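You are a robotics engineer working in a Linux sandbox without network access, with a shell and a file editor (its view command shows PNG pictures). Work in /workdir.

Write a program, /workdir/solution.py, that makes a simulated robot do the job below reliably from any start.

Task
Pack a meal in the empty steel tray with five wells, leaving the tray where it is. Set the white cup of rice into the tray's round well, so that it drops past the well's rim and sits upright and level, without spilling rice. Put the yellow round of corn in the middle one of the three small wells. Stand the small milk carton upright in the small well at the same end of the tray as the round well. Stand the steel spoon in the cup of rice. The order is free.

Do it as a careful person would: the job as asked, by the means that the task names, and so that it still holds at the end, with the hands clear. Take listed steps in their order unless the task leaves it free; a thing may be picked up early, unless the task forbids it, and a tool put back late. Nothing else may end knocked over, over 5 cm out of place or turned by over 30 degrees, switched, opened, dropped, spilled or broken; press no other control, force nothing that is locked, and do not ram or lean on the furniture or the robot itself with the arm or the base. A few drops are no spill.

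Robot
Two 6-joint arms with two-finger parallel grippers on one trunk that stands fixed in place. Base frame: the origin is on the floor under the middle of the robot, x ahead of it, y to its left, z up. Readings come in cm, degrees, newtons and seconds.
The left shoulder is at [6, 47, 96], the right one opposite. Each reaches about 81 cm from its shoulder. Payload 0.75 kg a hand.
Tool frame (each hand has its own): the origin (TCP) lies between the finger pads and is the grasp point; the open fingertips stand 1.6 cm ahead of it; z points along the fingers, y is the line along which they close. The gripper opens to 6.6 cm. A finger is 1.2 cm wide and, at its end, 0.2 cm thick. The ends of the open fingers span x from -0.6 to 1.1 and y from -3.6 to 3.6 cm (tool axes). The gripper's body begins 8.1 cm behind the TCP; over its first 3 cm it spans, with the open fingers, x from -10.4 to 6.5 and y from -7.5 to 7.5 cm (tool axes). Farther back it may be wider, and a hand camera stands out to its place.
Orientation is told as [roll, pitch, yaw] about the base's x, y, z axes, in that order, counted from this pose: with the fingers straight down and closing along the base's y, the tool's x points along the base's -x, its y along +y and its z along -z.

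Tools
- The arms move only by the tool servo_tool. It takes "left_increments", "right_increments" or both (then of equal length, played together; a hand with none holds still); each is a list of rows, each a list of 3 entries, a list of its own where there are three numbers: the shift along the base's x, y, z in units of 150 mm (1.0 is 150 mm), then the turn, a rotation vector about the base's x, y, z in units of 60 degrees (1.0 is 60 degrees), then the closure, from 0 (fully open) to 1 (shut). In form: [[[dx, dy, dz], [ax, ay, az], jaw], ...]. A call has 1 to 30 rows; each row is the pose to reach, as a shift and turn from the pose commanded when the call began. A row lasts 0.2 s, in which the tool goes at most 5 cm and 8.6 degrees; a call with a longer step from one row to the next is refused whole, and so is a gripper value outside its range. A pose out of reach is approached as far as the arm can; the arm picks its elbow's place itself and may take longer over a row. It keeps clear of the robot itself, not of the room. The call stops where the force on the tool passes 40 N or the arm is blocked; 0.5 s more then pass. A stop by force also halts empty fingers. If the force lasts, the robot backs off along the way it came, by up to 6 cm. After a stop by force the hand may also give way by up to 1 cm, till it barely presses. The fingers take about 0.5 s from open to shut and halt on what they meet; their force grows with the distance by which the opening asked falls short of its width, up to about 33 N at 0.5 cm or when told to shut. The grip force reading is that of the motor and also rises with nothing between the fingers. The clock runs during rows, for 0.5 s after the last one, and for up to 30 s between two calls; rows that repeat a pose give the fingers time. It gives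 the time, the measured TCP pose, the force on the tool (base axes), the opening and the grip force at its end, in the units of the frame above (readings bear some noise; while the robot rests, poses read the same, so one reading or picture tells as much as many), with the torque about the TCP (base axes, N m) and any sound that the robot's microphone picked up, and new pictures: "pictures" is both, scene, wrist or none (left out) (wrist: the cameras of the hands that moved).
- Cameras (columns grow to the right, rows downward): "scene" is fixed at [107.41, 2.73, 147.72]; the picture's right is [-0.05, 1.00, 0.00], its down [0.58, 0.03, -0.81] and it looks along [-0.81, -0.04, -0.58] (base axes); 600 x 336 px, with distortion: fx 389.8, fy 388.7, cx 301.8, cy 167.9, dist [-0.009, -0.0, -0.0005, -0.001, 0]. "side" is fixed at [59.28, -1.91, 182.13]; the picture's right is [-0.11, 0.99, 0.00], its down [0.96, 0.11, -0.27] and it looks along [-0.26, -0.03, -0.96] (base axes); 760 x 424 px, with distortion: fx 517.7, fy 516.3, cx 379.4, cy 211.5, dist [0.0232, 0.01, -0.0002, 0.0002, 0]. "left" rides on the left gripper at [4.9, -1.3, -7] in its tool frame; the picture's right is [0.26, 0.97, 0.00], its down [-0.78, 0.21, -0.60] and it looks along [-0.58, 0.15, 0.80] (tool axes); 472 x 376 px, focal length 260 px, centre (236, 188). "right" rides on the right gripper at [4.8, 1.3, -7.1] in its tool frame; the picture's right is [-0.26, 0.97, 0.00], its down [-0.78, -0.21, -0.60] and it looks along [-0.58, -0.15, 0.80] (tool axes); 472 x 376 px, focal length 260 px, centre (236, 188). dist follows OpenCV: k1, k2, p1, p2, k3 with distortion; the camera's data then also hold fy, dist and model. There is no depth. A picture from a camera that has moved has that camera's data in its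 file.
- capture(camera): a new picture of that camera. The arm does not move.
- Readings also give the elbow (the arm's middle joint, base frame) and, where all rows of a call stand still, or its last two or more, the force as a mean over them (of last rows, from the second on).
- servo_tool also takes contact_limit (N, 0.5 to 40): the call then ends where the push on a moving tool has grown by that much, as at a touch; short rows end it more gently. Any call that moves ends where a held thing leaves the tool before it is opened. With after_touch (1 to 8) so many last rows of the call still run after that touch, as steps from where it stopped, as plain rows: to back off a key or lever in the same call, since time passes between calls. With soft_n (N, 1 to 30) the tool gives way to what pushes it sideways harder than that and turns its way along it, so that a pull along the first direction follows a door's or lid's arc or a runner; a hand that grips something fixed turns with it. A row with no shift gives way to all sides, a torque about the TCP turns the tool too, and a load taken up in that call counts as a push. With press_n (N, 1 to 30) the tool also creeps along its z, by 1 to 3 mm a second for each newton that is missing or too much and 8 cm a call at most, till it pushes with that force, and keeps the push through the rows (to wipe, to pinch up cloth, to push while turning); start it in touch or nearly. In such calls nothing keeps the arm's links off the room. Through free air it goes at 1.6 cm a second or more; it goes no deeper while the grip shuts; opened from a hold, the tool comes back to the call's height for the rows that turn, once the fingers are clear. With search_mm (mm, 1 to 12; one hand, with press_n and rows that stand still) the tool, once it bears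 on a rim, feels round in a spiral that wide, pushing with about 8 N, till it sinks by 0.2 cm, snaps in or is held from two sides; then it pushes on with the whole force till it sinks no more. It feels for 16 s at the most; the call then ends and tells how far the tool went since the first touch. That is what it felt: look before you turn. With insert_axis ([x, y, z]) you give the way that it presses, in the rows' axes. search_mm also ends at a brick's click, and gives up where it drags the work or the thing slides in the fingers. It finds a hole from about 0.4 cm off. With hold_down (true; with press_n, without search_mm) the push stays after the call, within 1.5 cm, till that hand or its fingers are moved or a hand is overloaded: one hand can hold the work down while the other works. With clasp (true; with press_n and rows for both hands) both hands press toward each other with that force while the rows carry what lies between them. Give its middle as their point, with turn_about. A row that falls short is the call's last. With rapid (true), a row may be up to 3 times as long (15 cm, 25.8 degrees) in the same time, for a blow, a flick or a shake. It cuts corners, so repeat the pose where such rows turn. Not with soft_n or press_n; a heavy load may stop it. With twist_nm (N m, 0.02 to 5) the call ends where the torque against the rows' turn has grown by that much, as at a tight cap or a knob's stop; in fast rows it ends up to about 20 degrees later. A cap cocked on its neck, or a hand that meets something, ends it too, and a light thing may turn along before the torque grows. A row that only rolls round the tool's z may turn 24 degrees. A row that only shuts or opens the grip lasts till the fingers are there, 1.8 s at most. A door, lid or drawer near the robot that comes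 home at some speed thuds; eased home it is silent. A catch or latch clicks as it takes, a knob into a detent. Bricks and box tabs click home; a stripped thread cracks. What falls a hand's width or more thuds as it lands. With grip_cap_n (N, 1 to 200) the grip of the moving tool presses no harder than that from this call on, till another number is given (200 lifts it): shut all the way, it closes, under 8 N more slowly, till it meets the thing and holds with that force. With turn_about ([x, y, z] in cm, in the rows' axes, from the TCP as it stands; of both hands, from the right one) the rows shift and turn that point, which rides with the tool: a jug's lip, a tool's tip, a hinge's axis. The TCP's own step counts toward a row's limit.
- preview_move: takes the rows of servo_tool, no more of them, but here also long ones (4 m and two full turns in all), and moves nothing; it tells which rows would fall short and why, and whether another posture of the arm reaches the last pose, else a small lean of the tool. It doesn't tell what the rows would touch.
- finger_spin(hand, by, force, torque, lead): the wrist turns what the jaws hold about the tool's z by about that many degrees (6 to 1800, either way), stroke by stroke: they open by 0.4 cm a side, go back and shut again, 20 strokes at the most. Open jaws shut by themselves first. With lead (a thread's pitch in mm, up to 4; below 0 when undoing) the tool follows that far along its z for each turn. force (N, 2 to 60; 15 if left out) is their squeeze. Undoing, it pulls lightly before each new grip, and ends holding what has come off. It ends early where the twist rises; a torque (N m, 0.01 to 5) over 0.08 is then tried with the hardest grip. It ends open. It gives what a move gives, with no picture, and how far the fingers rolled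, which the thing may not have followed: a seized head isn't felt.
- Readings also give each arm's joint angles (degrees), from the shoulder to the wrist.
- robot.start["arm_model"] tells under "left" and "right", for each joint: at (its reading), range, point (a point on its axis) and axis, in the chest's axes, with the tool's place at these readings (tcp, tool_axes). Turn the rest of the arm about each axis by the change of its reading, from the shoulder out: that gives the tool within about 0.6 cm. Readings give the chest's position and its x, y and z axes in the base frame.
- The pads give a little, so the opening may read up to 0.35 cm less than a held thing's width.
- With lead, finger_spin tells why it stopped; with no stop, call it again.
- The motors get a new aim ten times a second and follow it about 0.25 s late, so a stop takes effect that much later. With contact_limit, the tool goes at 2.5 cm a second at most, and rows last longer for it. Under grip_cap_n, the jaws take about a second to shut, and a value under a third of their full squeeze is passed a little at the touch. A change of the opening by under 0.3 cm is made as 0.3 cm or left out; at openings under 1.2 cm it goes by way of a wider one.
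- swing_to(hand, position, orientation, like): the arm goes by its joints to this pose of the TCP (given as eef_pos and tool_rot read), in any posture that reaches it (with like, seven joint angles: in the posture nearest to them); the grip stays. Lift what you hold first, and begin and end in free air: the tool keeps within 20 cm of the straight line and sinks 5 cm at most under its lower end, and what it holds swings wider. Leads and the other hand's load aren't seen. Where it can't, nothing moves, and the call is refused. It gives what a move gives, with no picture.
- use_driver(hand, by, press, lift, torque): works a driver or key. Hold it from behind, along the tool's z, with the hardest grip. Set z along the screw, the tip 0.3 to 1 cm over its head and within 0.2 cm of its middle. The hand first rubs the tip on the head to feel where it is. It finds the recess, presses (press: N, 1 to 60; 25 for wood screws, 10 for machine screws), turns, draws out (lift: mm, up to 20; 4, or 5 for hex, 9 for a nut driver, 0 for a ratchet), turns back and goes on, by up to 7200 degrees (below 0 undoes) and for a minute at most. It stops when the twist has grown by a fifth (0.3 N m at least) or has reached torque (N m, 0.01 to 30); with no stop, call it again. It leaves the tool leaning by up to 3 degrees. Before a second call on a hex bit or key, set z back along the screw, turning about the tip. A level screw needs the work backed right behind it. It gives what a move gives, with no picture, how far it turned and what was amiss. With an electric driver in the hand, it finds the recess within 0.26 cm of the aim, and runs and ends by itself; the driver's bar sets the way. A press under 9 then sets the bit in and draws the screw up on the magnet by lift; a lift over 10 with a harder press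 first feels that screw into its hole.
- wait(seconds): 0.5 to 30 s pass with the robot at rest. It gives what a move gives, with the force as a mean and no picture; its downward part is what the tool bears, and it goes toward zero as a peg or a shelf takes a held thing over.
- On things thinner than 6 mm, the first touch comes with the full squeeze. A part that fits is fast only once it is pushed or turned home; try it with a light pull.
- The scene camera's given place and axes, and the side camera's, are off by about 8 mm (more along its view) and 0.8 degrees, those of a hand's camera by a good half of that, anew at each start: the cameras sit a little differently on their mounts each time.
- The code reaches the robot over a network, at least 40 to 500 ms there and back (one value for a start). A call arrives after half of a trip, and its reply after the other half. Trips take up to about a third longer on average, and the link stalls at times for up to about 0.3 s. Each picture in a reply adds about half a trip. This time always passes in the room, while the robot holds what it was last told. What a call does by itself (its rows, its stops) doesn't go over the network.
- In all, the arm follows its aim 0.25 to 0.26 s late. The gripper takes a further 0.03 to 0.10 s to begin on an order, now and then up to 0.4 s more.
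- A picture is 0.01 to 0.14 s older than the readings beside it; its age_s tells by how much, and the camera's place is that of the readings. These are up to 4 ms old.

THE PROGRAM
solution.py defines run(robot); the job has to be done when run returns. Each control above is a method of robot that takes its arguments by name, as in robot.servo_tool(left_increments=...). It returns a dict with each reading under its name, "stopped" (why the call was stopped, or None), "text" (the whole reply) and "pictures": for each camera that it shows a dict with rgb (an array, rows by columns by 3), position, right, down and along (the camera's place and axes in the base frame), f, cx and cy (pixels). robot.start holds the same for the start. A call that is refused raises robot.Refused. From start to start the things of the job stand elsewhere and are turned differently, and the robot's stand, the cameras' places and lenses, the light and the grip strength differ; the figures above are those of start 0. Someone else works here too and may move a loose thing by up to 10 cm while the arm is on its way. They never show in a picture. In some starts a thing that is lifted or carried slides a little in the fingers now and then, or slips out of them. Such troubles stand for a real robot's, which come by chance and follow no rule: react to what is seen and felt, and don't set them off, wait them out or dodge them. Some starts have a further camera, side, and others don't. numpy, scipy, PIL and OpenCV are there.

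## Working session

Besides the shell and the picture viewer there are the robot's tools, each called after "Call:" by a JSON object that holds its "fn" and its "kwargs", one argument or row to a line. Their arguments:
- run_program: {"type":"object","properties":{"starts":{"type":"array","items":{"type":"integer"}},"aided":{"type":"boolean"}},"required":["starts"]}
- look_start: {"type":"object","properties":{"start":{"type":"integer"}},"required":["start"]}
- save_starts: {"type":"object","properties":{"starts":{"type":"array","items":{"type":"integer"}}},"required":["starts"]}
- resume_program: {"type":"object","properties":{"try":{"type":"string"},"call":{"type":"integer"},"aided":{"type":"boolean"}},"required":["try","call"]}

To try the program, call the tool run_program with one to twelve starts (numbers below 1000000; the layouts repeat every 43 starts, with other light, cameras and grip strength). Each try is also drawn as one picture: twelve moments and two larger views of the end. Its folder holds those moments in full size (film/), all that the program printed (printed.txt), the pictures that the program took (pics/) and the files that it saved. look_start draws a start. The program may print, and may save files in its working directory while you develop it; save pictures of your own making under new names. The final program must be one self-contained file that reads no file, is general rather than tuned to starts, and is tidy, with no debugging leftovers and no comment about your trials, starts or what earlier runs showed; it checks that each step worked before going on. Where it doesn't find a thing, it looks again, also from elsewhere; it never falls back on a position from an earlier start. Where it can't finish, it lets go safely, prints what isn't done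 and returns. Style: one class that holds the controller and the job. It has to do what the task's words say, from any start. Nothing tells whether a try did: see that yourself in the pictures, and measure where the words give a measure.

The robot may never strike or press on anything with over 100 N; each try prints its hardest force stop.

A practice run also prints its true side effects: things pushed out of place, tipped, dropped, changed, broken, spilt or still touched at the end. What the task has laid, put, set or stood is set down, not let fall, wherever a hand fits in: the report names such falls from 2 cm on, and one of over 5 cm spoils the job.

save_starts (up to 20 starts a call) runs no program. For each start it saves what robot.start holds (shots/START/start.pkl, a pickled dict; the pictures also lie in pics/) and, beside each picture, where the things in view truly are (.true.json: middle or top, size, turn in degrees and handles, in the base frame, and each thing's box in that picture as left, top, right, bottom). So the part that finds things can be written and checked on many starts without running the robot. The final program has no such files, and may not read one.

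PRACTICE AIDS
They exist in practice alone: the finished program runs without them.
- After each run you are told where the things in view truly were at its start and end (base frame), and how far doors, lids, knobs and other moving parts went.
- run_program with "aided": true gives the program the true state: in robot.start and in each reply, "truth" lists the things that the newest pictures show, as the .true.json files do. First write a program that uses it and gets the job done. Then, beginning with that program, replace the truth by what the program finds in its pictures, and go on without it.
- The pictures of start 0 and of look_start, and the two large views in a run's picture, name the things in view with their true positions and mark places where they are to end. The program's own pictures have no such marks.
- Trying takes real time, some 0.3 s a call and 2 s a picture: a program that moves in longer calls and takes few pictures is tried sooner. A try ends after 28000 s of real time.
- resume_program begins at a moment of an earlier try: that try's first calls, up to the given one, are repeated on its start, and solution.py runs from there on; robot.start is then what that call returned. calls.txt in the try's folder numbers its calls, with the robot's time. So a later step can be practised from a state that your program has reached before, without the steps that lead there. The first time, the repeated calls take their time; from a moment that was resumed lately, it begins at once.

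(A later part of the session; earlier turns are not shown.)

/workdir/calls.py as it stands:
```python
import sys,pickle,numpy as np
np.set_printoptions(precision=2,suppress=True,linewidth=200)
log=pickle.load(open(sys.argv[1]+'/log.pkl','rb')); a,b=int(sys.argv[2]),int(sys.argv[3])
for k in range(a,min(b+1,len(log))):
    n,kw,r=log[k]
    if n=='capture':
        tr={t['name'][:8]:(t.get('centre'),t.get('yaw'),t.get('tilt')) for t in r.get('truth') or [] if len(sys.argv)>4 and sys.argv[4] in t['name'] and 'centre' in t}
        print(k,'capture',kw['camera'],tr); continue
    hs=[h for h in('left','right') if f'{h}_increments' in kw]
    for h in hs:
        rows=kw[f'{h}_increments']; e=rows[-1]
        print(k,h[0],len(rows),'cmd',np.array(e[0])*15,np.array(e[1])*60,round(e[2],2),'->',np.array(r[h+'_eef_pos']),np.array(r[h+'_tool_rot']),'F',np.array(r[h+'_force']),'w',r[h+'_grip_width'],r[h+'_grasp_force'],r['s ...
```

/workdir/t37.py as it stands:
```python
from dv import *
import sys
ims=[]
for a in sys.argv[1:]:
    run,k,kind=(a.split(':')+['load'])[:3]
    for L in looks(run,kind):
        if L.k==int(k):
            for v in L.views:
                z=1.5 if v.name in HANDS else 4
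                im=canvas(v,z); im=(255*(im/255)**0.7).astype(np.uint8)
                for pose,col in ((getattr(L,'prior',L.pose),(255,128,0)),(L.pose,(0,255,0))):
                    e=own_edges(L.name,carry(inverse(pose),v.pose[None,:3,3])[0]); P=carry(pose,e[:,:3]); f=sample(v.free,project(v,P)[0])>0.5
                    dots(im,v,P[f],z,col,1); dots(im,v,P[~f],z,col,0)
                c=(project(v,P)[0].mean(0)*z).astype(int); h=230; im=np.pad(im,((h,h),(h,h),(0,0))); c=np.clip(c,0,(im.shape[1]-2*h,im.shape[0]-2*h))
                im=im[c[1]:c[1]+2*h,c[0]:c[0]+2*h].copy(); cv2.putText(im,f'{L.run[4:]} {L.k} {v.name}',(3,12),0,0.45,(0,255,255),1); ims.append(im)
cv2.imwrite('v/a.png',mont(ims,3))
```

Call:
{"fn": "run_program", "kwargs": {
  "starts": [96,115,129,130,131,133,134,136,137,138,140,141]
}}

```text
start 96: the program ran to its end; ended at 381 s after 205 calls; force stops 0; side effects: none; picture: runs/029_start96/film.png
truly, at the start (base frame, cm): rice measuring cup middle [38.1, -36.9, 88.5], turned 154.0 degrees; left meal tray round well top [69.6, -13.1, 85.3], turned 80.0 degrees; corn round middle [54.7, 13.7, 86.8], turned -76.0 degrees; left meal tray middle small well top [59.4, -21.5, 85.3], turned 80.0 degrees; small plain milk carton middle [36.7, 4.1, 89.7], turned -66.0 degrees; left meal tray corner well top [68.6, -23.1, 85.3], turned 80.0 degrees; tasting spoon middle [35.1, -12.4, 85.2], turned -85.0 degrees; cup sealer lever middle [65.2, -45.0, 110.3], turned to -0.0 degrees (shut 0.0, open 63.0); cup sealer switch middle [48.7, -59.5, 89.0], turned to 0.0 degrees (shut 0.0, open 90.0); steel meal tray middle [60.3, -16.2, 87.3], turned 80.0 degrees; counter cloth middle [39.4, 31.8, 85.1], its own corners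 [[49.5, 25.9, 85.1], [49.4, 26.1, 85.3], [29.4, 26.4, 85.2], [29.5, 26.1, 85.1]], 52% lying open; sealing film roll middle [79.5, -45.0, 111.4], turned to 0.0 degrees (shut 0.0, open 360.0)
truly, at the end (base frame, cm): rice measuring cup middle [69.4, -12.9, 88.9], turned 149.0 degrees; left meal tray round well top [69.8, -13.0, 85.3], turned 80.0 degrees; corn round middle [59.6, -21.9, 87.1], turned -116.0 degrees; left meal tray middle small well top [59.7, -21.4, 85.3], turned 80.0 degrees; small plain milk carton middle [69.1, -23.0, 90.1], turned -95.0 degrees; left meal tray corner well top [68.8, -22.9, 85.3], turned 80.0 degrees; tasting spoon middle [65.6, -12.0, 93.6], turned -12.0 degrees; counter cloth middle [39.4, 31.8, 85.1], its own corners [[49.5, 25.9, 85.1], [49.4, 26.1, 85.3], [29.4, 26.4, 85.2], [29.5, 26.1, 85.1]], 52% lying open; label printer start button middle [58.3, 40.0, 93.2], slid to -0.0 (shut 0.0, open 0.5); cup sealer lever middle [65.2, -45.0, 110.3], turned to -0.0 degrees (shut 0.0, open 63.0); cup sealer switch middle [48.7, -59.5, 89.0], turned to 0.0 degrees (shut 0.0, open 90.0)
truly, parts that move: cup sealer lever turns from 0 (shut) to 63 (open) degrees: -0 at the start, -0 to -0 on the way, -0 at the end; cup sealer switch turns from 0 (shut) to 90 (open) degrees: 0 at the start, 0 to 0 on the way, 0 at the end; sealing film roll turns from 0 (shut) to 360 (open) degrees: 0 at the start, 0 to 0 on the way, 0 at the end; label printer start button slides from 0 (shut) to 5 (open) mm: -0 at the start, -0 to -0 on the way, -0 at the end; packing counter third column first drawer slides from 0 (shut) to 432 (open) mm: 0 at the start, 0 to 0 on the way, 0 at the end; packing counter third column second drawer slides from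 0 (shut) to 432 (open) mm: 0 at the start, 0 to 0 on the way, 0 at the end

start 115: the program ran to its end; ended at 405 s after 216 calls; force stops 0; side effects: none; picture: runs/029_start115/film.png
truly, at the start (base frame, cm): rice measuring cup middle [38.7, -20.1, 88.5], turned -175.0 degrees; left meal tray round well top [52.8, 16.7, 85.3], turned -179.0 degrees; corn round middle [49.7, 29.8, 86.8], turned -82.0 degrees; left meal tray middle small well top [63.0, 8.3, 85.3], turned -179.0 degrees; small plain milk carton middle [39.0, 21.2, 89.7], turned 90.0 degrees; left meal tray corner well top [62.8, 17.6, 85.3], turned -179.0 degrees; tasting spoon middle [32.3, 0.6, 85.2], turned -76.0 degrees; steel meal tray middle [57.6, 8.2, 87.3], turned -179.0 degrees; counter cloth middle [39.3, 41.9, 85.1], its own corners [[49.5, 35.9, 85.1], [49.4, 36.1, 85.3], [29.4, 36.4, 85.2], [29.4, 36.1, 85.1]], 52% lying open
truly, at the end (base frame, cm): rice measuring cup middle [53.0, 16.6, 88.9], turned 124.0 degrees; left meal tray round well top [52.8, 16.8, 85.3], turned -179.0 degrees; corn round middle [63.0, 8.4, 87.1], turned -55.0 degrees; left meal tray middle small well top [62.9, 8.3, 85.3], turned -179.0 degrees; small plain milk carton middle [62.9, 17.1, 90.1], turned 90.0 degrees; left meal tray corner well top [62.8, 17.6, 85.3], turned -179.0 degrees; tasting spoon middle [56.7, 19.5, 93.1], turned -141.0 degrees; counter cloth middle [39.3, 41.9, 85.1], its own corners [[49.5, 35.9, 85.1], [49.4, 36.1, 85.3], [29.4, 36.4, 85.2], [29.4, 36.1, 85.1]], 52% lying open; cup sealer switch middle [48.7, -49.5, 89.0], turned to 0.0 degrees (shut 0.0, open 90.0); cup sealer lever middle [65.2, -35.0, 110.3], turned to -0.0 degrees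 (shut 0.0, open 63.0); label printer start button middle [58.3, 50.0, 93.2], slid to -0.0 (shut 0.0, open 0.5)
truly, parts that move: cup sealer switch turns from 0 (shut) to 90 (open) degrees: 0 at the start, 0 to 0 on the way, 0 at the end; cup sealer lever turns from 0 (shut) to 63 (open) degrees: -0 at the start, -0 to -0 on the way, -0 at the end; label printer start button slides from 0 (shut) to 5 (open) mm: -0 at the start, -0 to -0 on the way, -0 at the end; packing counter third column first drawer slides from 0 (shut) to 432 (open) mm: 0 at the start, 0 to 0 on the way, 0 at the end; sealing film roll turns from 0 (shut) to 360 (open) degrees: 0 at the start, 0 to 0 on the way, 0 at the end

start 129: the program ran to its end; ended at 390 s after 207 calls; force stops 0; side effects: none; picture: runs/029_start129/film.png
truly, at the start (base frame, cm): rice measuring cup middle [43.6, -23.5, 88.5], turned -164.0 degrees; left meal tray round well top [50.5, -4.6, 85.3], turned -90.0 degrees; corn round middle [56.6, 24.4, 86.8], turned 75.0 degrees; left meal tray middle small well top [59.1, 5.4, 85.3], turned -90.0 degrees; small plain milk carton middle [35.4, 11.8, 89.7], turned 94.0 degrees; left meal tray corner well top [49.8, 5.4, 85.3], turned -90.0 degrees; tasting spoon middle [32.8, -7.6, 85.2], turned -113.0 degrees; counter cloth middle [39.4, 31.8, 85.1], its own corners [[49.5, 25.9, 85.1], [49.4, 26.1, 85.3], [29.4, 26.4, 85.2], [29.5, 26.1, 85.1]], 52% lying open; steel meal tray middle [59.1, 0.0, 87.3], turned -90.0 degrees; cup sealer lever middle [65.2, -45.0, 110.3], turned to -0.0 degrees (shut 0.0, open 63.0)
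truly, at the end (base frame, cm): rice measuring cup middle [50.8, -4.3, 88.9], turned -164.0 degrees; left meal tray round well top [50.6, -4.3, 85.3], turned -90.0 degrees; corn round middle [59.2, 5.6, 87.1], turned -6.0 degrees; left meal tray middle small well top [59.2, 5.7, 85.3], turned -90.0 degrees; small plain milk carton middle [51.8, 5.5, 90.1], turned 90.0 degrees; left meal tray corner well top [49.9, 5.7, 85.3], turned -90.0 degrees; tasting spoon middle [46.8, -4.2, 93.4], turned 2.0 degrees; counter cloth middle [39.4, 31.8, 85.1], its own corners [[49.5, 25.9, 85.1], [49.4, 26.1, 85.3], [29.4, 26.4, 85.2], [29.5, 26.1, 85.1]], 52% lying open; label printer start button middle [58.3, 40.0, 93.2], slid to -0.0 (shut 0.0, open 0.5); cup sealer lever middle [65.2, -45.0, 110.3], turned to -0.0 degrees (shut 0.0, open 63.0); cup sealer switch middle [48.7, -59.5, 89.0], turned to 0.0 degrees (shut 0.0, open 90.0)
truly, parts that move: cup sealer lever turns from 0 (shut) to 63 (open) degrees: -0 at the start, -0 to -0 on the way, -0 at the end; cup sealer switch turns from 0 (shut) to 90 (open) degrees: 0 at the start, 0 to 0 on the way, 0 at the end; label printer start button slides from 0 (shut) to 5 (open) mm: -0 at the start, -0 to -0 on the way, -0 at the end; packing counter third column first drawer slides from 0 (shut) to 432 (open) mm: 0 at the start, 0 to 0 on the way, 0 at the end; sealing film roll turns from 0 (shut) to 360 (open) degrees: 0 at the start, 0 to 0 on the way, 0 at the end

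start 130: the program ran to its end; ended at 386 s after 165 calls; force stops 0; side effects: none; picture: runs/029_start130/film.png
truly, at the start (base frame, cm): rice measuring cup middle [44.8, -18.4, 88.5], turned 87.0 degrees; left meal tray round well top [41.1, 0.4, 85.3], turned -90.0 degrees; corn round middle [47.4, 26.4, 86.8], turned 110.0 degrees; left meal tray middle small well top [49.7, 10.4, 85.3], turned -90.0 degrees; small plain milk carton middle [37.9, 23.0, 89.7], turned -126.0 degrees; left meal tray corner well top [40.4, 10.4, 85.3], turned -90.0 degrees; tasting spoon middle [31.7, -0.4, 85.2], turned 90.0 degrees; steel meal tray middle [49.7, 5.0, 87.3], turned -90.0 degrees; counter cloth middle [39.4, 36.8, 85.1], its own corners [[49.5, 30.9, 85.1], [49.4, 31.1, 85.3], [29.4, 31.4, 85.2], [29.5, 31.1, 85.1]], 52% lying open; label printer start button middle [58.3, 45.0, 93.2], slid to -0.0 (shut 0.0, open 0.5)
truly, at the end (base frame, cm): rice measuring cup middle [41.0, 0.7, 88.9], turned 69.0 degrees; left meal tray round well top [41.1, 0.4, 85.3], turned -90.0 degrees; corn round middle [49.8, 10.3, 87.1], turned 107.0 degrees; left meal tray middle small well top [49.7, 10.4, 85.3], turned -90.0 degrees; small plain milk carton middle [40.4, 10.2, 90.1], turned -90.0 degrees; left meal tray corner well top [40.4, 10.4, 85.3], turned -90.0 degrees; tasting spoon middle [37.1, 1.5, 93.2], turned -8.0 degrees; counter cloth middle [39.4, 36.8, 85.1], its own corners [[49.5, 30.9, 85.1], [49.4, 31.1, 85.3], [29.4, 31.4, 85.2], [29.5, 31.1, 85.1]], 52% lying open; cup sealer switch middle [48.7, -54.5, 89.0], turned to 0.0 degrees (shut 0.0, open 90.0); cup sealer lever middle [65.2, -40.0, 110.3], turned to -0.0 degrees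 (shut 0.0, open 63.0); label printer start button middle [58.3, 45.0, 93.2], slid to -0.0 (shut 0.0, open 0.5)
truly, parts that move: label printer start button slides from 0 (shut) to 5 (open) mm: -0 at the start, -0 to -0 on the way, -0 at the end; cup sealer lever turns from 0 (shut) to 63 (open) degrees: -0 at the start, -0 to -0 on the way, -0 at the end; cup sealer switch turns from 0 (shut) to 90 (open) degrees: 0 at the start, 0 to 0 on the way, 0 at the end; packing counter third column first drawer slides from 0 (shut) to 432 (open) mm: 0 at the start, 0 to 0 on the way, 0 at the end

start 131: the program ran to its end; ended at 313 s after 167 calls; force stops 0; side effects: none; picture: runs/029_start131/film.png
truly, at the start (base frame, cm): rice measuring cup middle [44.1, -33.7, 88.5], turned -169.0 degrees; left meal tray round well top [61.1, -10.6, 85.3], turned 3.0 degrees; corn round middle [47.8, 19.4, 86.8], turned 162.0 degrees; left meal tray middle small well top [50.7, -2.5, 85.3], turned 3.0 degrees; small plain milk carton middle [40.0, 6.8, 89.7], turned 158.0 degrees; left meal tray corner well top [51.2, -11.8, 85.3], turned 3.0 degrees; tasting spoon middle [37.9, -12.3, 85.2], turned -94.0 degrees; counter cloth middle [39.4, 31.8, 85.1], its own corners [[49.5, 25.9, 85.1], [49.4, 26.1, 85.3], [29.4, 26.4, 85.2], [29.5, 26.1, 85.1]], 52% lying open; steel meal tray middle [56.1, -2.2, 87.3], turned 3.0 degrees; cup sealer lever middle [65.2, -45.0, 110.3], turned to -0.0 degrees (shut 0.0, open 63.0)
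truly, at the end (base frame, cm): rice measuring cup middle [61.2, -10.6, 88.9], turned -158.0 degrees; left meal tray round well top [61.2, -10.5, 85.3], turned 3.0 degrees; corn round middle [50.8, -2.5, 87.1], turned 133.0 degrees; left meal tray middle small well top [50.8, -2.5, 85.3], turned 3.0 degrees; small plain milk carton middle [51.5, -11.5, 90.1], turned -178.0 degrees; left meal tray corner well top [51.3, -11.7, 85.3], turned 3.0 degrees; tasting spoon middle [57.9, -8.4, 93.1], turned -37.0 degrees; counter cloth middle [39.4, 31.8, 85.1], its own corners [[49.5, 25.9, 85.1], [49.4, 26.1, 85.3], [29.4, 26.4, 85.2], [29.5, 26.1, 85.1]], 52% lying open; label printer start button middle [58.3, 40.0, 93.2], slid to -0.0 (shut 0.0, open 0.5); cup sealer lever middle [65.2, -45.0, 110.3], turned to -0.0 degrees (shut 0.0, open 63.0); cup sealer switch middle [48.7, -59.5, 89.0], turned to 0.0 degrees (shut 0.0, open 90.0)
truly, parts that move: cup sealer lever turns from 0 (shut) to 63 (open) degrees: -0 at the start, -0 to -0 on the way, -0 at the end; label printer start button slides from 0 (shut) to 5 (open) mm: -0 at the start, -0 to -0 on the way, -0 at the end; cup sealer switch turns from 0 (shut) to 90 (open) degrees: 0 at the start, 0 to 0 on the way, 0 at the end; packing counter third column first drawer slides from 0 (shut) to 432 (open) mm: 0 at the start, 0 to 0 on the way, 0 at the end; sealing film roll turns from 0 (shut) to 360 (open) degrees: 0 at the start, 0 to 0 on the way, 0 at the end; packing counter third column second drawer slides from 0 (shut) to 432 (open) mm: 0 at the start, 0 to 0 on the way, 0 at the end

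start 133: the program ran to its end; ended at 428 s after 197 calls; force stops 0; side effects: none; picture: runs/029_start133/film.png
truly, at the start (base frame, cm): rice measuring cup middle [43.1, -26.2, 88.5], turned -173.0 degrees; left meal tray round well top [46.4, -11.1, 85.3], turned -90.0 degrees; corn round middle [50.9, 11.5, 86.8], turned 68.0 degrees; left meal tray middle small well top [55.0, -1.1, 85.3], turned -90.0 degrees; small plain milk carton middle [32.0, -0.3, 89.7], turned 147.0 degrees; left meal tray corner well top [45.7, -1.1, 85.3], turned -90.0 degrees; tasting spoon middle [37.0, -11.9, 85.2], turned 90.0 degrees; steel meal tray middle [55.0, -6.5, 87.3], turned -90.0 degrees; counter cloth middle [39.4, 31.8, 85.1], its own corners [[49.5, 25.9, 85.1], [49.4, 26.1, 85.3], [29.4, 26.4, 85.2], [29.5, 26.1, 85.1]], 52% lying open; cup sealer lever middle [65.2, -45.0, 110.3], turned to -0.0 degrees (shut 0.0, open 63.0)
truly, at the end (base frame, cm): rice measuring cup middle [46.6, -9.9, 88.9], turned -172.0 degrees; left meal tray round well top [46.7, -10.2, 85.3], turned -90.0 degrees; corn round middle [55.4, -0.3, 87.1], turned 88.0 degrees; left meal tray middle small well top [55.4, -0.2, 85.3], turned -90.0 degrees; small plain milk carton middle [46.0, -0.7, 90.1], turned 180.0 degrees; left meal tray corner well top [46.1, -0.2, 85.3], turned -90.0 degrees; tasting spoon middle [50.7, -11.8, 92.9], turned 165.0 degrees; counter cloth middle [39.4, 31.8, 85.1], its own corners [[49.5, 25.9, 85.1], [49.4, 26.1, 85.3], [29.4, 26.4, 85.2], [29.5, 26.1, 85.1]], 52% lying open; label printer start button middle [58.3, 40.0, 93.2], slid to -0.0 (shut 0.0, open 0.5); cup sealer lever middle [65.2, -45.0, 110.3], turned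 to -0.0 degrees (shut 0.0, open 63.0); cup sealer switch middle [48.7, -59.5, 89.0], turned to 0.0 degrees (shut 0.0, open 90.0)
truly, parts that move: cup sealer lever turns from 0 (shut) to 63 (open) degrees: -0 at the start, -0 to -0 on the way, -0 at the end; label printer start button slides from 0 (shut) to 5 (open) mm: -0 at the start, -0 to -0 on the way, -0 at the end; cup sealer switch turns from 0 (shut) to 90 (open) degrees: 0 at the start, 0 to 0 on the way, 0 at the end; packing counter third column first drawer slides from 0 (shut) to 432 (open) mm: 0 at the start, 0 to 0 on the way, 0 at the end; sealing film roll turns from 0 (shut) to 360 (open) degrees: 0 at the start, 0 to 0 on the way, 0 at the end

start 134: the program ran to its end; ended at 359 s after 201 calls; force stops 0; side effects: none; picture: runs/029_start134/film.png
truly, at the start (base frame, cm): rice measuring cup middle [49.9, -42.5, 88.5], turned 178.0 degrees; left meal tray round well top [51.4, -16.3, 85.3], turned -90.0 degrees; corn round middle [50.2, 11.4, 86.8], turned 69.0 degrees; left meal tray middle small well top [60.0, -6.3, 85.3], turned -90.0 degrees; small plain milk carton middle [43.3, 8.6, 89.7], turned -12.0 degrees; left meal tray corner well top [50.7, -6.3, 85.3], turned -90.0 degrees; tasting spoon middle [38.3, -10.9, 85.2], turned -57.0 degrees; steel meal tray middle [60.0, -11.7, 87.3], turned -90.0 degrees; counter cloth middle [44.4, 31.8, 85.1], its own corners [[54.5, 25.9, 85.1], [54.4, 26.1, 85.3], [34.4, 26.4, 85.2], [34.5, 26.1, 85.1]], 52% lying open
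truly, at the end (base frame, cm): rice measuring cup middle [51.0, -16.6, 88.9], turned -166.0 degrees; left meal tray round well top [51.3, -16.5, 85.3], turned -90.0 degrees; corn round middle [59.7, -6.8, 87.1], turned 78.0 degrees; left meal tray middle small well top [59.9, -6.5, 85.3], turned -90.0 degrees; small plain milk carton middle [50.9, -6.8, 90.1], turned -6.0 degrees; left meal tray corner well top [50.6, -6.5, 85.3], turned -90.0 degrees; tasting spoon middle [50.1, -12.1, 93.0], turned -81.0 degrees; counter cloth middle [44.4, 31.8, 85.1], its own corners [[54.5, 25.9, 85.1], [54.4, 26.1, 85.3], [34.4, 26.4, 85.2], [34.5, 26.1, 85.1]], 52% lying open; label printer start button middle [63.3, 40.0, 93.2], slid to -0.0 (shut 0.0, open 0.5); cup sealer switch middle [53.7, -59.5, 89.0], turned to 0.0 degrees (shut 0.0, open 90.0)
truly, parts that move: label printer start button slides from 0 (shut) to 5 (open) mm: -0 at the start, -0 to -0 on the way, -0 at the end; packing counter third column first drawer slides from 0 (shut) to 432 (open) mm: 0 at the start, 0 to 0 on the way, 0 at the end; cup sealer lever turns from 0 (shut) to 63 (open) degrees: -0 at the start, -0 to -0 on the way, -0 at the end; sealing film roll turns from 0 (shut) to 360 (open) degrees: 0 at the start, 0 to 0 on the way, 0 at the end; cup sealer switch turns from 0 (shut) to 90 (open) degrees: 0 at the start, 0 to 0 on the way, 0 at the end

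start 136: the program ran to its end; ended at 337 s after 172 calls; force stops 0; side effects: none; picture: runs/029_start136/film.png
truly, at the start (base frame, cm): rice measuring cup middle [35.6, -29.3, 88.5], turned 108.0 degrees; left meal tray round well top [50.3, -2.3, 85.3], turned -94.0 degrees; corn round middle [44.1, 26.0, 86.8], turned -18.0 degrees; left meal tray middle small well top [59.6, 7.0, 85.3], turned -94.0 degrees; small plain milk carton middle [37.1, 7.7, 89.7], turned 112.0 degrees; left meal tray corner well top [50.3, 7.7, 85.3], turned -94.0 degrees; tasting spoon middle [35.0, -14.5, 85.2], turned 72.0 degrees; steel meal tray middle [59.2, 1.6, 87.3], turned -94.0 degrees; counter cloth middle [39.4, 36.8, 85.1], its own corners [[49.5, 30.9, 85.1], [49.4, 31.1, 85.3], [29.4, 31.4, 85.2], [29.5, 31.1, 85.1]], 52% lying open; cup sealer lever middle [65.2, -40.0, 110.3], turned to -0.0 degrees (shut 0.0, open 63.0)
truly, at the end (base frame, cm): rice measuring cup middle [50.8, -2.0, 88.9], turned 104.0 degrees; left meal tray round well top [50.5, -2.0, 85.3], turned -95.0 degrees; corn round middle [60.5, 7.1, 87.1], turned -52.0 degrees; left meal tray middle small well top [59.9, 7.3, 85.3], turned -95.0 degrees; small plain milk carton middle [50.9, 7.9, 90.1], turned 86.0 degrees; left meal tray corner well top [50.6, 8.0, 85.3], turned -95.0 degrees; tasting spoon middle [46.9, -0.9, 93.4], turned -12.0 degrees; counter cloth middle [39.4, 36.8, 85.1], its own corners [[49.5, 30.9, 85.1], [49.4, 31.1, 85.3], [29.4, 31.4, 85.2], [29.5, 31.1, 85.1]], 52% lying open; cup sealer switch middle [48.7, -54.5, 89.0], turned to 0.0 degrees (shut 0.0, open 90.0); cup sealer lever middle [65.2, -40.0, 110.3], turned to -0.0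 degrees (shut 0.0, open 63.0); label printer start button middle [58.3, 45.0, 93.2], slid to -0.0 (shut 0.0, open 0.5)
truly, parts that move: cup sealer lever turns from 0 (shut) to 63 (open) degrees: -0 at the start, -0 to -0 on the way, -0 at the end; cup sealer switch turns from 0 (shut) to 90 (open) degrees: 0 at the start, 0 to 0 on the way, 0 at the end; label printer start button slides from 0 (shut) to 5 (open) mm: -0 at the start, -0 to -0 on the way, -0 at the end; packing counter third column first drawer slides from 0 (shut) to 432 (open) mm: 0 at the start, 0 to 0 on the way, 0 at the end; sealing film roll turns from 0 (shut) to 360 (open) degrees: 0 at the start, 0 to 0 on the way, 0 at the end

start 137: the program ran to its end; ended at 428 s after 196 calls; force stops 0; side effects: none; picture: runs/029_start137/film.png
truly, at the start (base frame, cm): rice measuring cup middle [36.6, -34.4, 88.5], turned 33.0 degrees; left meal tray round well top [54.5, -16.3, 85.3], turned -61.0 degrees; corn round middle [50.7, 19.8, 86.8], turned -170.0 degrees; left meal tray middle small well top [57.1, -3.4, 85.3], turned -61.0 degrees; small plain milk carton middle [33.6, 8.3, 89.7], turned 37.0 degrees; left meal tray corner well top [48.9, -7.9, 85.3], turned -61.0 degrees; tasting spoon middle [32.9, -10.4, 85.2], turned 91.0 degrees; counter cloth middle [39.4, 31.8, 85.1], its own corners [[49.5, 25.9, 85.1], [49.4, 26.1, 85.3], [29.4, 26.4, 85.2], [29.5, 26.1, 85.1]], 52% lying open; cup sealer lever middle [65.2, -45.0, 110.3], turned to -0.0 degrees (shut 0.0, open 63.0); steel meal tray middle [59.7, -8.1, 87.3], turned -61.0 degrees; cup sealer switch middle [48.7, -59.5, 89.0], turned to 0.0 degrees (shut 0.0, open 90.0)
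truly, at the end (base frame, cm): rice measuring cup middle [54.6, -15.7, 88.9], turned 56.0 degrees; left meal tray round well top [54.5, -15.8, 85.3], turned -61.0 degrees; corn round middle [57.2, -3.0, 87.1], turned -153.0 degrees; left meal tray middle small well top [57.2, -2.9, 85.3], turned -61.0 degrees; small plain milk carton middle [49.0, -7.4, 90.1], turned 25.0 degrees; left meal tray corner well top [49.1, -7.4, 85.3], turned -61.0 degrees; tasting spoon middle [58.9, -17.1, 93.0], turned 160.0 degrees; counter cloth middle [39.4, 31.8, 85.1], its own corners [[49.5, 25.9, 85.1], [49.4, 26.1, 85.3], [29.4, 26.4, 85.2], [29.5, 26.1, 85.1]], 52% lying open; label printer start button middle [58.3, 40.0, 93.2], slid to -0.0 (shut 0.0, open 0.5); cup sealer lever middle [65.2, -45.0, 110.3], turned to -0.0 degrees (shut 0.0, open 63.0); cup sealer switch middle [48.7, -59.5, 89.0], turned to 0.0 degrees (shut 0.0, open 90.0)
truly, parts that move: cup sealer lever turns from 0 (shut) to 63 (open) degrees: -0 at the start, -0 to -0 on the way, -0 at the end; cup sealer switch turns from 0 (shut) to 90 (open) degrees: 0 at the start, 0 to 0 on the way, 0 at the end; label printer start button slides from 0 (shut) to 5 (open) mm: -0 at the start, -0 to -0 on the way, -0 at the end; packing counter third column first drawer slides from 0 (shut) to 432 (open) mm: 0 at the start, 0 to 0 on the way, 0 at the end; sealing film roll turns from 0 (shut) to 360 (open) degrees: 0 at the start, 0 to 0 on the way, 0 at the end; packing counter third column second drawer slides from 0 (shut) to 432 (open) mm: 0 at the start, 0 to 0 on the way, 0 at the end

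start 138: the program ran to its end; ended at 340 s after 165 calls; force stops 0; side effects: none; picture: runs/029_start138/film.png
truly, at the start (base frame, cm): rice measuring cup middle [40.2, -17.1, 88.5], turned -172.0 degrees; left meal tray round well top [49.8, 0.4, 85.3], turned -90.0 degrees; corn round middle [48.2, 21.8, 86.8], turned 179.0 degrees; left meal tray middle small well top [58.4, 10.4, 85.3], turned -90.0 degrees; small plain milk carton middle [34.9, 18.3, 89.7], turned -156.0 degrees; left meal tray corner well top [49.1, 10.4, 85.3], turned -90.0 degrees; tasting spoon middle [35.0, -1.8, 85.2], turned -119.0 degrees; counter cloth middle [39.4, 36.8, 85.1], its own corners [[49.5, 30.9, 85.1], [49.4, 31.1, 85.3], [29.4, 31.4, 85.2], [29.5, 31.1, 85.1]], 52% lying open; steel meal tray middle [58.4, 5.0, 87.3], turned -90.0 degrees
truly, at the end (base frame, cm): rice measuring cup middle [49.6, 0.6, 88.9], turned -170.0 degrees; left meal tray round well top [49.8, 0.4, 85.3], turned -90.0 degrees; corn round middle [58.6, 10.0, 87.1], turned 121.0 degrees; left meal tray middle small well top [58.4, 10.4, 85.3], turned -90.0 degrees; small plain milk carton middle [49.5, 10.0, 90.1], turned -180.0 degrees; left meal tray corner well top [49.1, 10.4, 85.3], turned -90.0 degrees; tasting spoon middle [53.4, 0.4, 91.9], turned 173.0 degrees; counter cloth middle [39.4, 36.8, 85.1], its own corners [[49.5, 30.9, 85.1], [49.4, 31.1, 85.3], [29.4, 31.4, 85.2], [29.5, 31.1, 85.1]], 52% lying open; label printer start button middle [58.3, 45.0, 93.2], slid to -0.0 (shut 0.0, open 0.5); cup sealer lever middle [65.2, -40.0, 110.3], turned to -0.0 degrees (shut 0.0, open 63.0); cup sealer switch middle [48.7, -54.5, 89.0], turned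 to 0.0 degrees (shut 0.0, open 90.0)
truly, parts that move: cup sealer lever turns from 0 (shut) to 63 (open) degrees: -0 at the start, -0 to -0 on the way, -0 at the end; cup sealer switch turns from 0 (shut) to 90 (open) degrees: 0 at the start, 0 to 0 on the way, 0 at the end; label printer start button slides from 0 (shut) to 5 (open) mm: -0 at the start, -0 to -0 on the way, -0 at the end; packing counter third column first drawer slides from 0 (shut) to 432 (open) mm: 0 at the start, 0 to 0 on the way, 0 at the end; sealing film roll turns from 0 (shut) to 360 (open) degrees: 0 at the start, 0 to 0 on the way, 0 at the end

start 140: the program ran to its end; ended at 297 s after 166 calls; force stops 0; side effects: none; picture: runs/029_start140/film.png
truly, at the start (base frame, cm): rice measuring cup middle [36.4, -23.7, 88.5], turned -100.0 degrees; left meal tray round well top [40.0, -4.6, 85.3], turned -90.0 degrees; corn round middle [41.9, 18.0, 86.8], turned 104.0 degrees; left meal tray middle small well top [48.6, 5.4, 85.3], turned -90.0 degrees; small plain milk carton middle [34.6, 15.8, 89.7], turned 28.0 degrees; left meal tray corner well top [39.3, 5.4, 85.3], turned -90.0 degrees; tasting spoon middle [35.9, -14.3, 85.2], turned 176.0 degrees; steel meal tray middle [48.6, 0.0, 87.3], turned -90.0 degrees; counter cloth middle [39.4, 31.8, 85.1], its own corners [[49.5, 25.9, 85.1], [49.4, 26.1, 85.3], [29.4, 26.4, 85.2], [29.5, 26.1, 85.1]], 52% lying open
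truly, at the end (base frame, cm): rice measuring cup middle [39.8, -4.1, 88.9], turned -101.0 degrees; left meal tray round well top [39.9, -4.4, 85.3], turned -90.0 degrees; corn round middle [48.1, 5.5, 87.1], turned 134.0 degrees; left meal tray middle small well top [48.5, 5.6, 85.3], turned -90.0 degrees; small plain milk carton middle [39.4, 5.5, 90.1], turned 0.0 degrees; left meal tray corner well top [39.2, 5.6, 85.3], turned -90.0 degrees; tasting spoon middle [44.0, -4.8, 92.5], turned 168.0 degrees; counter cloth middle [39.4, 31.8, 85.1], its own corners [[49.5, 25.9, 85.1], [49.4, 26.1, 85.3], [29.4, 26.4, 85.2], [29.5, 26.1, 85.1]], 52% lying open; label printer start button middle [58.3, 40.0, 93.2], slid to -0.0 (shut 0.0, open 0.5); cup sealer lever middle [65.2, -45.0, 110.3], turned to -0.0 degrees (shut 0.0, open 63.0)
truly, parts that move: cup sealer lever turns from 0 (shut) to 63 (open) degrees: -0 at the start, -0 to -0 on the way, -0 at the end; label printer start button slides from 0 (shut) to 5 (open) mm: -0 at the start, -0 to -0 on the way, -0 at the end; packing counter third column first drawer slides from 0 (shut) to 432 (open) mm: 0 at the start, 0 to 0 on the way, 0 at the end; cup sealer switch turns from 0 (shut) to 90 (open) degrees: 0 at the start, 0 to 0 on the way, 0 at the end; sealing film roll turns from 0 (shut) to 360 (open) degrees: 0 at the start, 0 to 0 on the way, 0 at the end; packing counter third column second drawer slides from 0 (shut) to 432 (open) mm: 0 at the start, 0 to 0 on the way, 0 at the end

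start 141: the program ran to its end; ended at 316 s after 173 calls; force stops 0; side effects: none; picture: runs/029_start141/film.png
truly, at the start (base frame, cm): rice measuring cup middle [47.5, -17.3, 88.5], turned -91.0 degrees; left meal tray round well top [47.6, 0.4, 85.3], turned -90.0 degrees; corn round middle [54.2, 22.5, 86.8], turned -52.0 degrees; left meal tray middle small well top [56.2, 10.4, 85.3], turned -90.0 degrees; small plain milk carton middle [43.3, 19.6, 89.7], turned 5.0 degrees; left meal tray corner well top [46.9, 10.4, 85.3], turned -90.0 degrees; tasting spoon middle [38.2, -0.4, 85.2], turned 90.0 degrees; counter cloth middle [44.4, 36.9, 85.1], its own corners [[54.5, 30.9, 85.1], [54.4, 31.1, 85.3], [34.4, 31.4, 85.2], [34.4, 31.1, 85.1]], 52% lying open; steel meal tray middle [56.2, 5.0, 87.3], turned -90.0 degrees
truly, at the end (base frame, cm): rice measuring cup middle [47.7, 0.6, 88.9], turned -89.0 degrees; left meal tray round well top [47.8, 0.8, 85.3], turned -90.0 degrees; corn round middle [56.6, 10.5, 87.1], turned -43.0 degrees; left meal tray middle small well top [56.5, 10.7, 85.3], turned -90.0 degrees; small plain milk carton middle [47.6, 10.2, 90.1], turned -1.0 degrees; left meal tray corner well top [47.2, 10.8, 85.3], turned -90.0 degrees; tasting spoon middle [43.7, 1.2, 93.3], turned -10.0 degrees; counter cloth middle [44.4, 36.9, 85.1], its own corners [[54.5, 30.9, 85.1], [54.4, 31.1, 85.3], [34.4, 31.4, 85.2], [34.4, 31.1, 85.1]], 52% lying open; cup sealer switch middle [53.7, -54.5, 89.0], turned to 0.0 degrees (shut 0.0, open 90.0); cup sealer lever middle [70.2, -40.0, 110.3], turned to -0.0 degrees (shut 0.0, open 63.0); label printer start button middle [63.3, 45.0, 93.2], slid to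 -0.0 (shut 0.0, open 0.5)
truly, parts that move: label printer start button slides from 0 (shut) to 5 (open) mm: -0 at the start, -0 to -0 on the way, -0 at the end; cup sealer switch turns from 0 (shut) to 90 (open) degrees: 0 at the start, 0 to 0 on the way, 0 at the end; cup sealer lever turns from 0 (shut) to 63 (open) degrees: -0 at the start, -0 to -0 on the way, -0 at the end; packing counter third column first drawer slides from 0 (shut) to 432 (open) mm: 0 at the start, 0 to 0 on the way, 0 at the end
```

```bash
cd /workdir; cat rep.py; for d in runs/029_*; do echo "== $d"; grep -n "Setback\|doubt\|stop\|anew\|Not done\|Traceback" $d/out.txt | cut -c1-170; done
```

```text
"""rep.py runs... : what was unusual in these runs, and the true end state"""
from dv import *
import sys,re
def endstate(log):
    T={}
    for n,kw,r in log:
        for t in r.get('truth') or []: T[t['name']]=t
    if not T: return ''
    s=''
    for n,w in (('corn','middle small well'),('cup','round well'),('carton','corner well')):
        t=T[KEY[n]]; w=T['left meal tray '+w]; s+=f"{n[:4]} {norm(np.subtract(t['centre'][:2],w['top'][:2])):.1f} z{t['centre'][2]} t{t['tilt']}|"
    t=T[KEY['spoon']]; s+=f"spoon r{norm(np.subtract(t['centre'][:2],T[KEY['cup']]['centre'][:2])):.1f} z{t['centre'][2]} t{t['tilt']}"
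    return s
for run in sorted(sys.argv[1:],key=srun):
    log=pickle.load(open(run+'/log.pkl','rb')); L=open(run+'/out.txt').read().split('\n')
    lik=[float(l.split()[-1]) for l in L if ' believe ' in l]
    print('==',run[5:],endstate(log),'minlik',min(lik or [0]),L[-3][:40] if len(L)>2 else '',L[-2])
    for l in L[:-3]:
        if re.search('Setback|doubt| stop |Trace|Error|  File',l): print('  ',l[:200])
        elif ' at put ' in l or ' at grip ' in l:
            v=np.array(re.search(r'\[([^\]]*)\]',l[l.index(']')+1:])[1].split(),float)
            if norm(v[:3])>0.9: print('  ',l[:120])
        elif ' load ' in l:
            v=np.array(re.findall(r'\[([^\]]*)\]',l)[-1].split(),float)
            if norm(v[:3])>1.3 or norm(v[3:])>10: print('  ',l[:170])
== runs/029_start115
59:[167 t303] doubt spoon [32.42  0.96 85.33] y-75 t0 0.28
60:Setback: the spoon is no longer where it was.
== runs/029_start129
== runs/029_start130
== runs/029_start131
== runs/029_start133
51:Setback: the spoon is not in the right hand.
== runs/029_start134
== runs/029_start136
== runs/029_start137
4:[29 t72] doubt spoon [ 33.6  -10.65  85.39] y94 t0 0.35
== runs/029_start138
== runs/029_start140
== runs/029_start141
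== runs/029_start96
```

```bash
cd /workdir; for d in runs/029_*; do echo "$d $(head -n 4 $d/out.txt | awk '{printf "%s %s  ", $4, $NF}') | end spoon $(grep 'believe spoon' $d/out.txt | tail -n 1 | awk '{print $NF}') | min adjust $(grep -A1 rival $d/out.txt | grep believe | awk '{print $NF}' | sort | head -n 1)"; done; grep -h "at put" runs/029_*/out.txt | awk '{$1="";$2="";print}' | sort -k3,3 | awk '{gsub(/\[|\]/," "); if (($4)^2+($5)^2>0.09 || ($6)^2>0.45) print}'
```

```text
runs/029_start115 corn 0.60  cup 0.57  carton 0.45  spoon 0.45   | end spoon 0.84 | min adjust 0.49
runs/029_start129 corn 0.60  cup 0.57  carton 0.50  spoon 0.51   | end spoon 0.51 | min adjust 0.45
runs/029_start130 corn 0.70  cup 0.63  carton 0.59  spoon 0.53   | end spoon 0.62 | min adjust 0.45
runs/029_start131 corn 0.57  cup 0.59  carton 0.53  spoon 0.52   | end spoon 0.41 | min adjust 0.40
runs/029_start133 corn 0.60  cup 0.71  carton 0.58  spoon 0.58   | end spoon 0.63 | min adjust 0.35
runs/029_start134 corn 0.64  cup 0.67  carton 0.55  spoon 0.49   | end spoon 0.42 | min adjust 0.48
runs/029_start136 corn 0.63  cup 0.67  carton 0.56  spoon 0.57   | end spoon 0.67 | min adjust 0.47
runs/029_start137 corn 0.54  cup 0.49  carton 0.45  spoon 0.35   | end spoon 0.83 | min adjust 0.39
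runs/029_start138 corn 0.68  cup 0.57  carton 0.53  spoon 0.53   | end spoon 0.58 | min adjust 0.43
runs/029_start140 corn 0.66  cup 0.63  carton 0.52  spoon 0.50   | end spoon 0.66 | min adjust 0.45
runs/029_start141 corn 0.59  cup 0.65  carton 0.51  spoon 0.51   | end spoon 0.66 | min adjust 0.46
runs/029_start96 corn 0.53  cup 0.71  carton 0.43  spoon 0.53   | end spoon 0.76 | min adjust 0.47
  at put carton   0.3 -0.17 -0.05 -1.14 -1.61 -0.4   8.90
  at put carton   0.33 -0.32 -0.21 -1.11 -1.59 -0.05  3.20
  at put corn   0.29 -0.28 -0. -0.69 -0.7 -0.29  10.30
  at put cup   0.13 0.06 0.69 0.49 -0.83 -0.13  9.20
  at put cup   0.17 -0.11 0.68 0.43 -0.54 -0.17  7.90
  at put cup  -0. 0.16 0.8 0.48 -0.34 0.36  7.30
  at put cup  -0.03 0.16 0.74 0.7 -0.25 -0.03  7.90
  at put spoon   0.21 -0.35 -0.58 -0.03 -0.68 -0.29  8.00
  at put spoon  -0.61 0.42 -1.87 -0.3 -0.86 0.07  4.70
```

```bash
cd /workdir; sed -n 42,75p runs/029_start133/out.txt | cut -c1-170; grep -l "\-1.87" runs/029_*/out.txt; grep -B8 -A6 "at put spoon \[-0.61" runs/029_*/out.txt | cut -d- -f2- | cut -c1-170; python rep.py runs/029_* | grep -v "^==" | cut -c1-170
```

```text
[136 t281] believe cup [ 46.13 -10.4   89.02] y0 t0 0.56
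[136 t281] believe carton [45.54 -1.27 90.  ] y179 t0 0.44
[136 t281] plan spoon right m1.00 pick[ 36.78 -17.34  86.31] t30 put[ 51.1  -12.22  98.74] t40 e0.0 
[139 t296] rival spoon [ 38.12 -16.52  85.3 ] y-85 t0 0.27
[139 t296] believe spoon [ 36.96 -11.78  85.27] y90 t0 0.51
[142 t303] rival spoon [ 28.24 -11.    85.3 ] y-41 t0 0.30
[142 t303] believe spoon [ 37.77 -11.75  85.26] y95 t0 0.35
[148 t318] at grip spoon [ 0.1   0.18  0.75  0.53 -0.17  0.11]
[149 t320] shut spoon 0.00 1.50
Setback: the spoon is not in the right hand.
[160 t342] believe spoon [ 37.08 -11.86  85.32] y93 t1 0.63
[160 t342] plan spoon right m1.00 pick[ 37.28 -16.81  86.7 ] t30 put[ 50.57 -12.03  98.27] t40 e0.0 
[162 t352] rival spoon [ 37.11 -11.54  85.31] y93 t0 0.53
[162 t352] believe spoon [ 37.1  -11.69  85.45] y92 t1 0.55
[165 t359] rival spoon [ 37.1  -11.53  85.33] y92 t0 0.60
[165 t359] believe spoon [ 37.09 -11.61  85.44] y92 t1 0.64
[170 t373] at grip spoon [ 0.22  0.37  0.19  0.81 -0.1   0.29]
[171 t375] shut spoon 1.05 24.10
[175 t378] load spoon [ 36.81 -12.26  92.74] y93 t0 0.51 [ 0.06 -0.14 -0.43  0.1  -0.94 -0.77] 1.05
[180 t390] load spoon [ 49.61 -12.66 100.44] y161 t67 0.46 [ 0.02  0.02  0.05 -0.05 -0.44  0.88] 1.05
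[180 t390] put plan spoon right m1.00 pick[ 50.04 -12.59 104.88] t38 put[ 50.4  -11.83  97.6 ] t41 e0.0 
[189 t409] at put spoon [-0.28 -0.04 -0.34 -0.29 -0.36  0.04] 6.30
[196 t418] believe corn [55.19 -0.25 87.45] y15 t0 0.65
[196 t418] believe cup [46.49 -9.82 89.28] y0 t0 0.68
[196 t418] believe carton [45.85 -0.67 90.28] y180 t0 0.49
[196 t418] believe spoon [ 50.64 -11.56  93.27] y162 t112 0.63
The meal is packed.
cpu 56 t 427.9
runs/029_start130/out.txt
runs/029_start138/out.txt
[130 t266] believe spoon [34.34 -1.55 85.28] y-120 t0 0.43
[133 t273] rival spoon [36.83  4.14 85.3 ] y-78 t0 0.31
[133 t273] believe spoon [34.37 -1.5  85.2 ] y-119 t0 0.48
[138 t287] at grip spoon [ 0.12 -0.05  0.22  0.05  0.05 -0.05]
[139 t289] shut spoon 1.22 21.80
[143 t291] load spoon [34.08 -1.56 91.37] y-120 t3 0.48 [ 0.4  -0.09 -0.39  0.28  3.33  0.45] 1.22
[148 t303] load spoon [ 53.76   0.45 101.17] y171 t74 0.46 [-0.3  -0.04  0.33 -0.02 -2.15 -0.18] 1.22
[148 t303] put plan spoon left m1.00 pick[ 54.05   0.44 107.78] t75 put[54.38 -0.1  99.71] t71 e0.0 
0.61  0.42 -1.87 -0.3  -0.86  0.07] 4.70
[164 t331] believe corn [57.67 10.39 87.39] y-60 t0 0.56
[164 t331] believe cup [48.81  0.89 89.11] y0 t0 0.53
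[164 t331] believe carton [48.7  10.33 90.15] y-0 t0 0.44
[164 t331] believe spoon [52.67  0.72 92.01] y174 t55 0.58
The meal is packed.
cpu 44 t 340.1
   [81 t160] load cup [ 38.82 -19.72  95.8 ] y1 t12 0.64 [ 0.4  -0.61  0.2   9.41  2.87  2.32] 1.56
   [167 t303] doubt spoon [32.42  0.96 85.33] y-75 t0 0.28
   Setback: the spoon is no longer where it was.
   [152 t279] load carton [35.12 11.84 97.03] y93 t12 0.31 [ -1.15  -0.29  -1.24   1.15 -10.53   0.65] 3.81
   Setback: the spoon is not in the right hand.
   [29 t72] doubt spoon [ 33.6  -10.65  85.39] y94 t0 0.35
   [157 t320] at put spoon [-0.61  0.42 -1.87 -0.3  -0.86  0.07] 4.70
```

```bash
cd /workdir; python t37.py 029_start133:139:adjust 029_start133:142:adjust 029_start133:165:adjust 029_start115:167:adjust 029_start129:152:load; python calls.py runs/029_start133 140 150 | cut -c1-170; python calls.py runs/029_start138 149 160 | cut -c1-170
```

```text
140 r 3 cmd [0. 0. 0.] [0. 0. 0.] 0.35 -> [ 36.58 -22.94  95.09] [ -1.8  28.5 -95.9] F [-2.7  0.   2.3] w 4.28 0.1  
141 r 8 cmd [ 0.47  3.22 -5.58] [1.27 0.15 0.62] 0.35 -> [ 37.22 -19.93  89.67] [ -1.6  29.9 -95.5] F [ 2.7 -0.2  6.9] w 4.28 0.1  
142 capture right {}
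143 r 3 cmd [0. 0. 0.] [0. 0. 0.] 0.58 -> [ 37.11 -19.93  89.49] [ -1.9  29.6 -95.8] F [-6.3 -4.7  1.4] w 2.79 0.1  
144 r 5 cmd [ 1.3   1.2  -1.69] [0.05 0.14 5.19] 0.58 -> [ 38.17 -18.75  87.45] [ -2.7  29.6 -91. ] F [-12.1  -6.5   0.7] w 2.79 0.0  
145 r 2 cmd [0.24 0.01 0.36] [-0.02 -0.52 -0.01] 0.58 -> [ 38.45 -18.73  87.63] [ -2.3  29.4 -90.8] F [-11.3  -6.3  -0.8] w 2.79 0.1  
146 r 2 cmd [-0.12  0.99 -0.85] [ 0.18 -0.18 -0.01] 0.58 -> [ 38.4  -17.97  87.  ] [ -1.8  29.6 -90.6] F [-6.8 -6.7  3.9] w 2.79 0.1  
147 r 2 cmd [-0.06  0.22 -0.22] [-0.02  0.25  0.04] 0.58 -> [ 38.36 -17.73  86.86] [ -1.7  29.6 -90.6] F [-7.3 -7.1  5. ] w 2.79 0.1  
148 r 22 cmd [0. 0. 0.] [0. 0. 0.] 0.58 -> [ 38.44 -17.57  86.83] [ -1.9  30.1 -90.5] F [-10.4  -7.8   6.8] w 2.79 0.2  
149 r 3 cmd [0. 0. 0.] [0. 0. 0.] 1.0 -> [ 38.45 -17.41  86.82] [ -1.6  30.3 -90.3] F [-2.5 -2.4  7.1] w 0.0 1.5  
150 r 3 cmd [0. 0. 0.] [0. 0. 0.] 0.76 -> [ 38.46 -17.4   86.81] [ -1.7  30.3 -90.4] F [-6.6 -5.   5.5] w 1.6 0.0  
149 l 5 cmd [ 0.34 -0.55  0.93] [1.38 4.02 1.21] 1.0 -> [ 53.6   -1.85 108.48] [ -5.7 -71.6  -7.8] F [-14.7  23.1  -6.4] w 1.22 22.2  
150 l 6 cmd [ 0.11 -0.01 -3.01] [-0.74 -1.34  0.29] 1.0 -> [ 53.79  -1.88 106.15] [-10.2 -73.4  -3. ] F [ 2.5 -4.   5.2] w 1.22 22.5  
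151 l 2 cmd [-0.16 -0.06 -0.83] [ 0.79  0.88 -0.5 ] 1.0 -> [ 53.61  -1.91 105.19] [ -6.3 -72.8  -7.4] F [ 3.5 -5.4  4.5] w 1.22 22.9  
152 l 5 cmd [ 0.01 -0.04 -2.39] [-0.37  0.35  0.18] 1.0 -> [ 53.56  -1.81 103.03] [ -7.7 -72.3  -5.7] F [ 1.7 -4.9  5.5] w 1.22 22.1  
153 l 2 cmd [ 0.04 -0.17 -0.31] [ 0.03  0.07 -0.29] 1.0 -> [ 53.63  -1.93 102.41] [ -7.4 -72.3  -6.1] F [-4.6  5.9  3.4] w 1.22 22.0  
154 l 5 cmd [-0.03 -0.06 -1.71] [-0.06  0.13 -0.19] 1.0 -> [ 53.63  -2.17 101.08] [ -8.5 -72.3  -5.2] F [ 3.3 -5.4  5.5] w 1.22 22.7  
155 l 2 cmd [-0.06  0.16 -0.43] [ 0.31  0.27 -0.09] 1.0 -> [ 53.43  -2.14 100.31] [ -7.4 -71.8  -6.7] F [ 3.6 -8.1  4.2] w 1.22 22.7  
156 l 2 cmd [0.13 0.13 0.32] [-0.06 -0.15  0.35] 1.0 -> [ 53.44  -2.11 100.27] [ -7.3 -71.8  -6.8] F [ 2.3 -5.7  1.8] w 1.22 21.6  
157 l 10 cmd [0. 0. 0.] [0. 0. 0.] 1.0 -> [52.91 -1.61 98.11] [ -8.2 -72.4  -5.6] F [ 8.4 -9.3  4.7] w 1.22 22.3  
158 l 3 cmd [0. 0. 0.] [0. 0. 0.] 0.54 -> [52.58 -1.82 98.02] [ -8.2 -72.4  -5.7] F [ 3.2 -2.9  4.5] w 3.02 0.0  
159 l 8 cmd [-5.62  1.    4.85] [ 0. -0. -0.] 0.54 -> [ 47.12  -1.02 100.6 ] [ -3.3 -70.9 -10.4] F [ 11.6 -18.3  -3.9] w 3.02 0.1  
160 l 3 cmd [0. 0. 0.] [0. 0. 0.] 0.0 -> [ 47.12  -0.95 100.57] [ -2.5 -71.  -11. ] F [ 11.2 -17.7  -2.5] w 6.59 0.1  
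```

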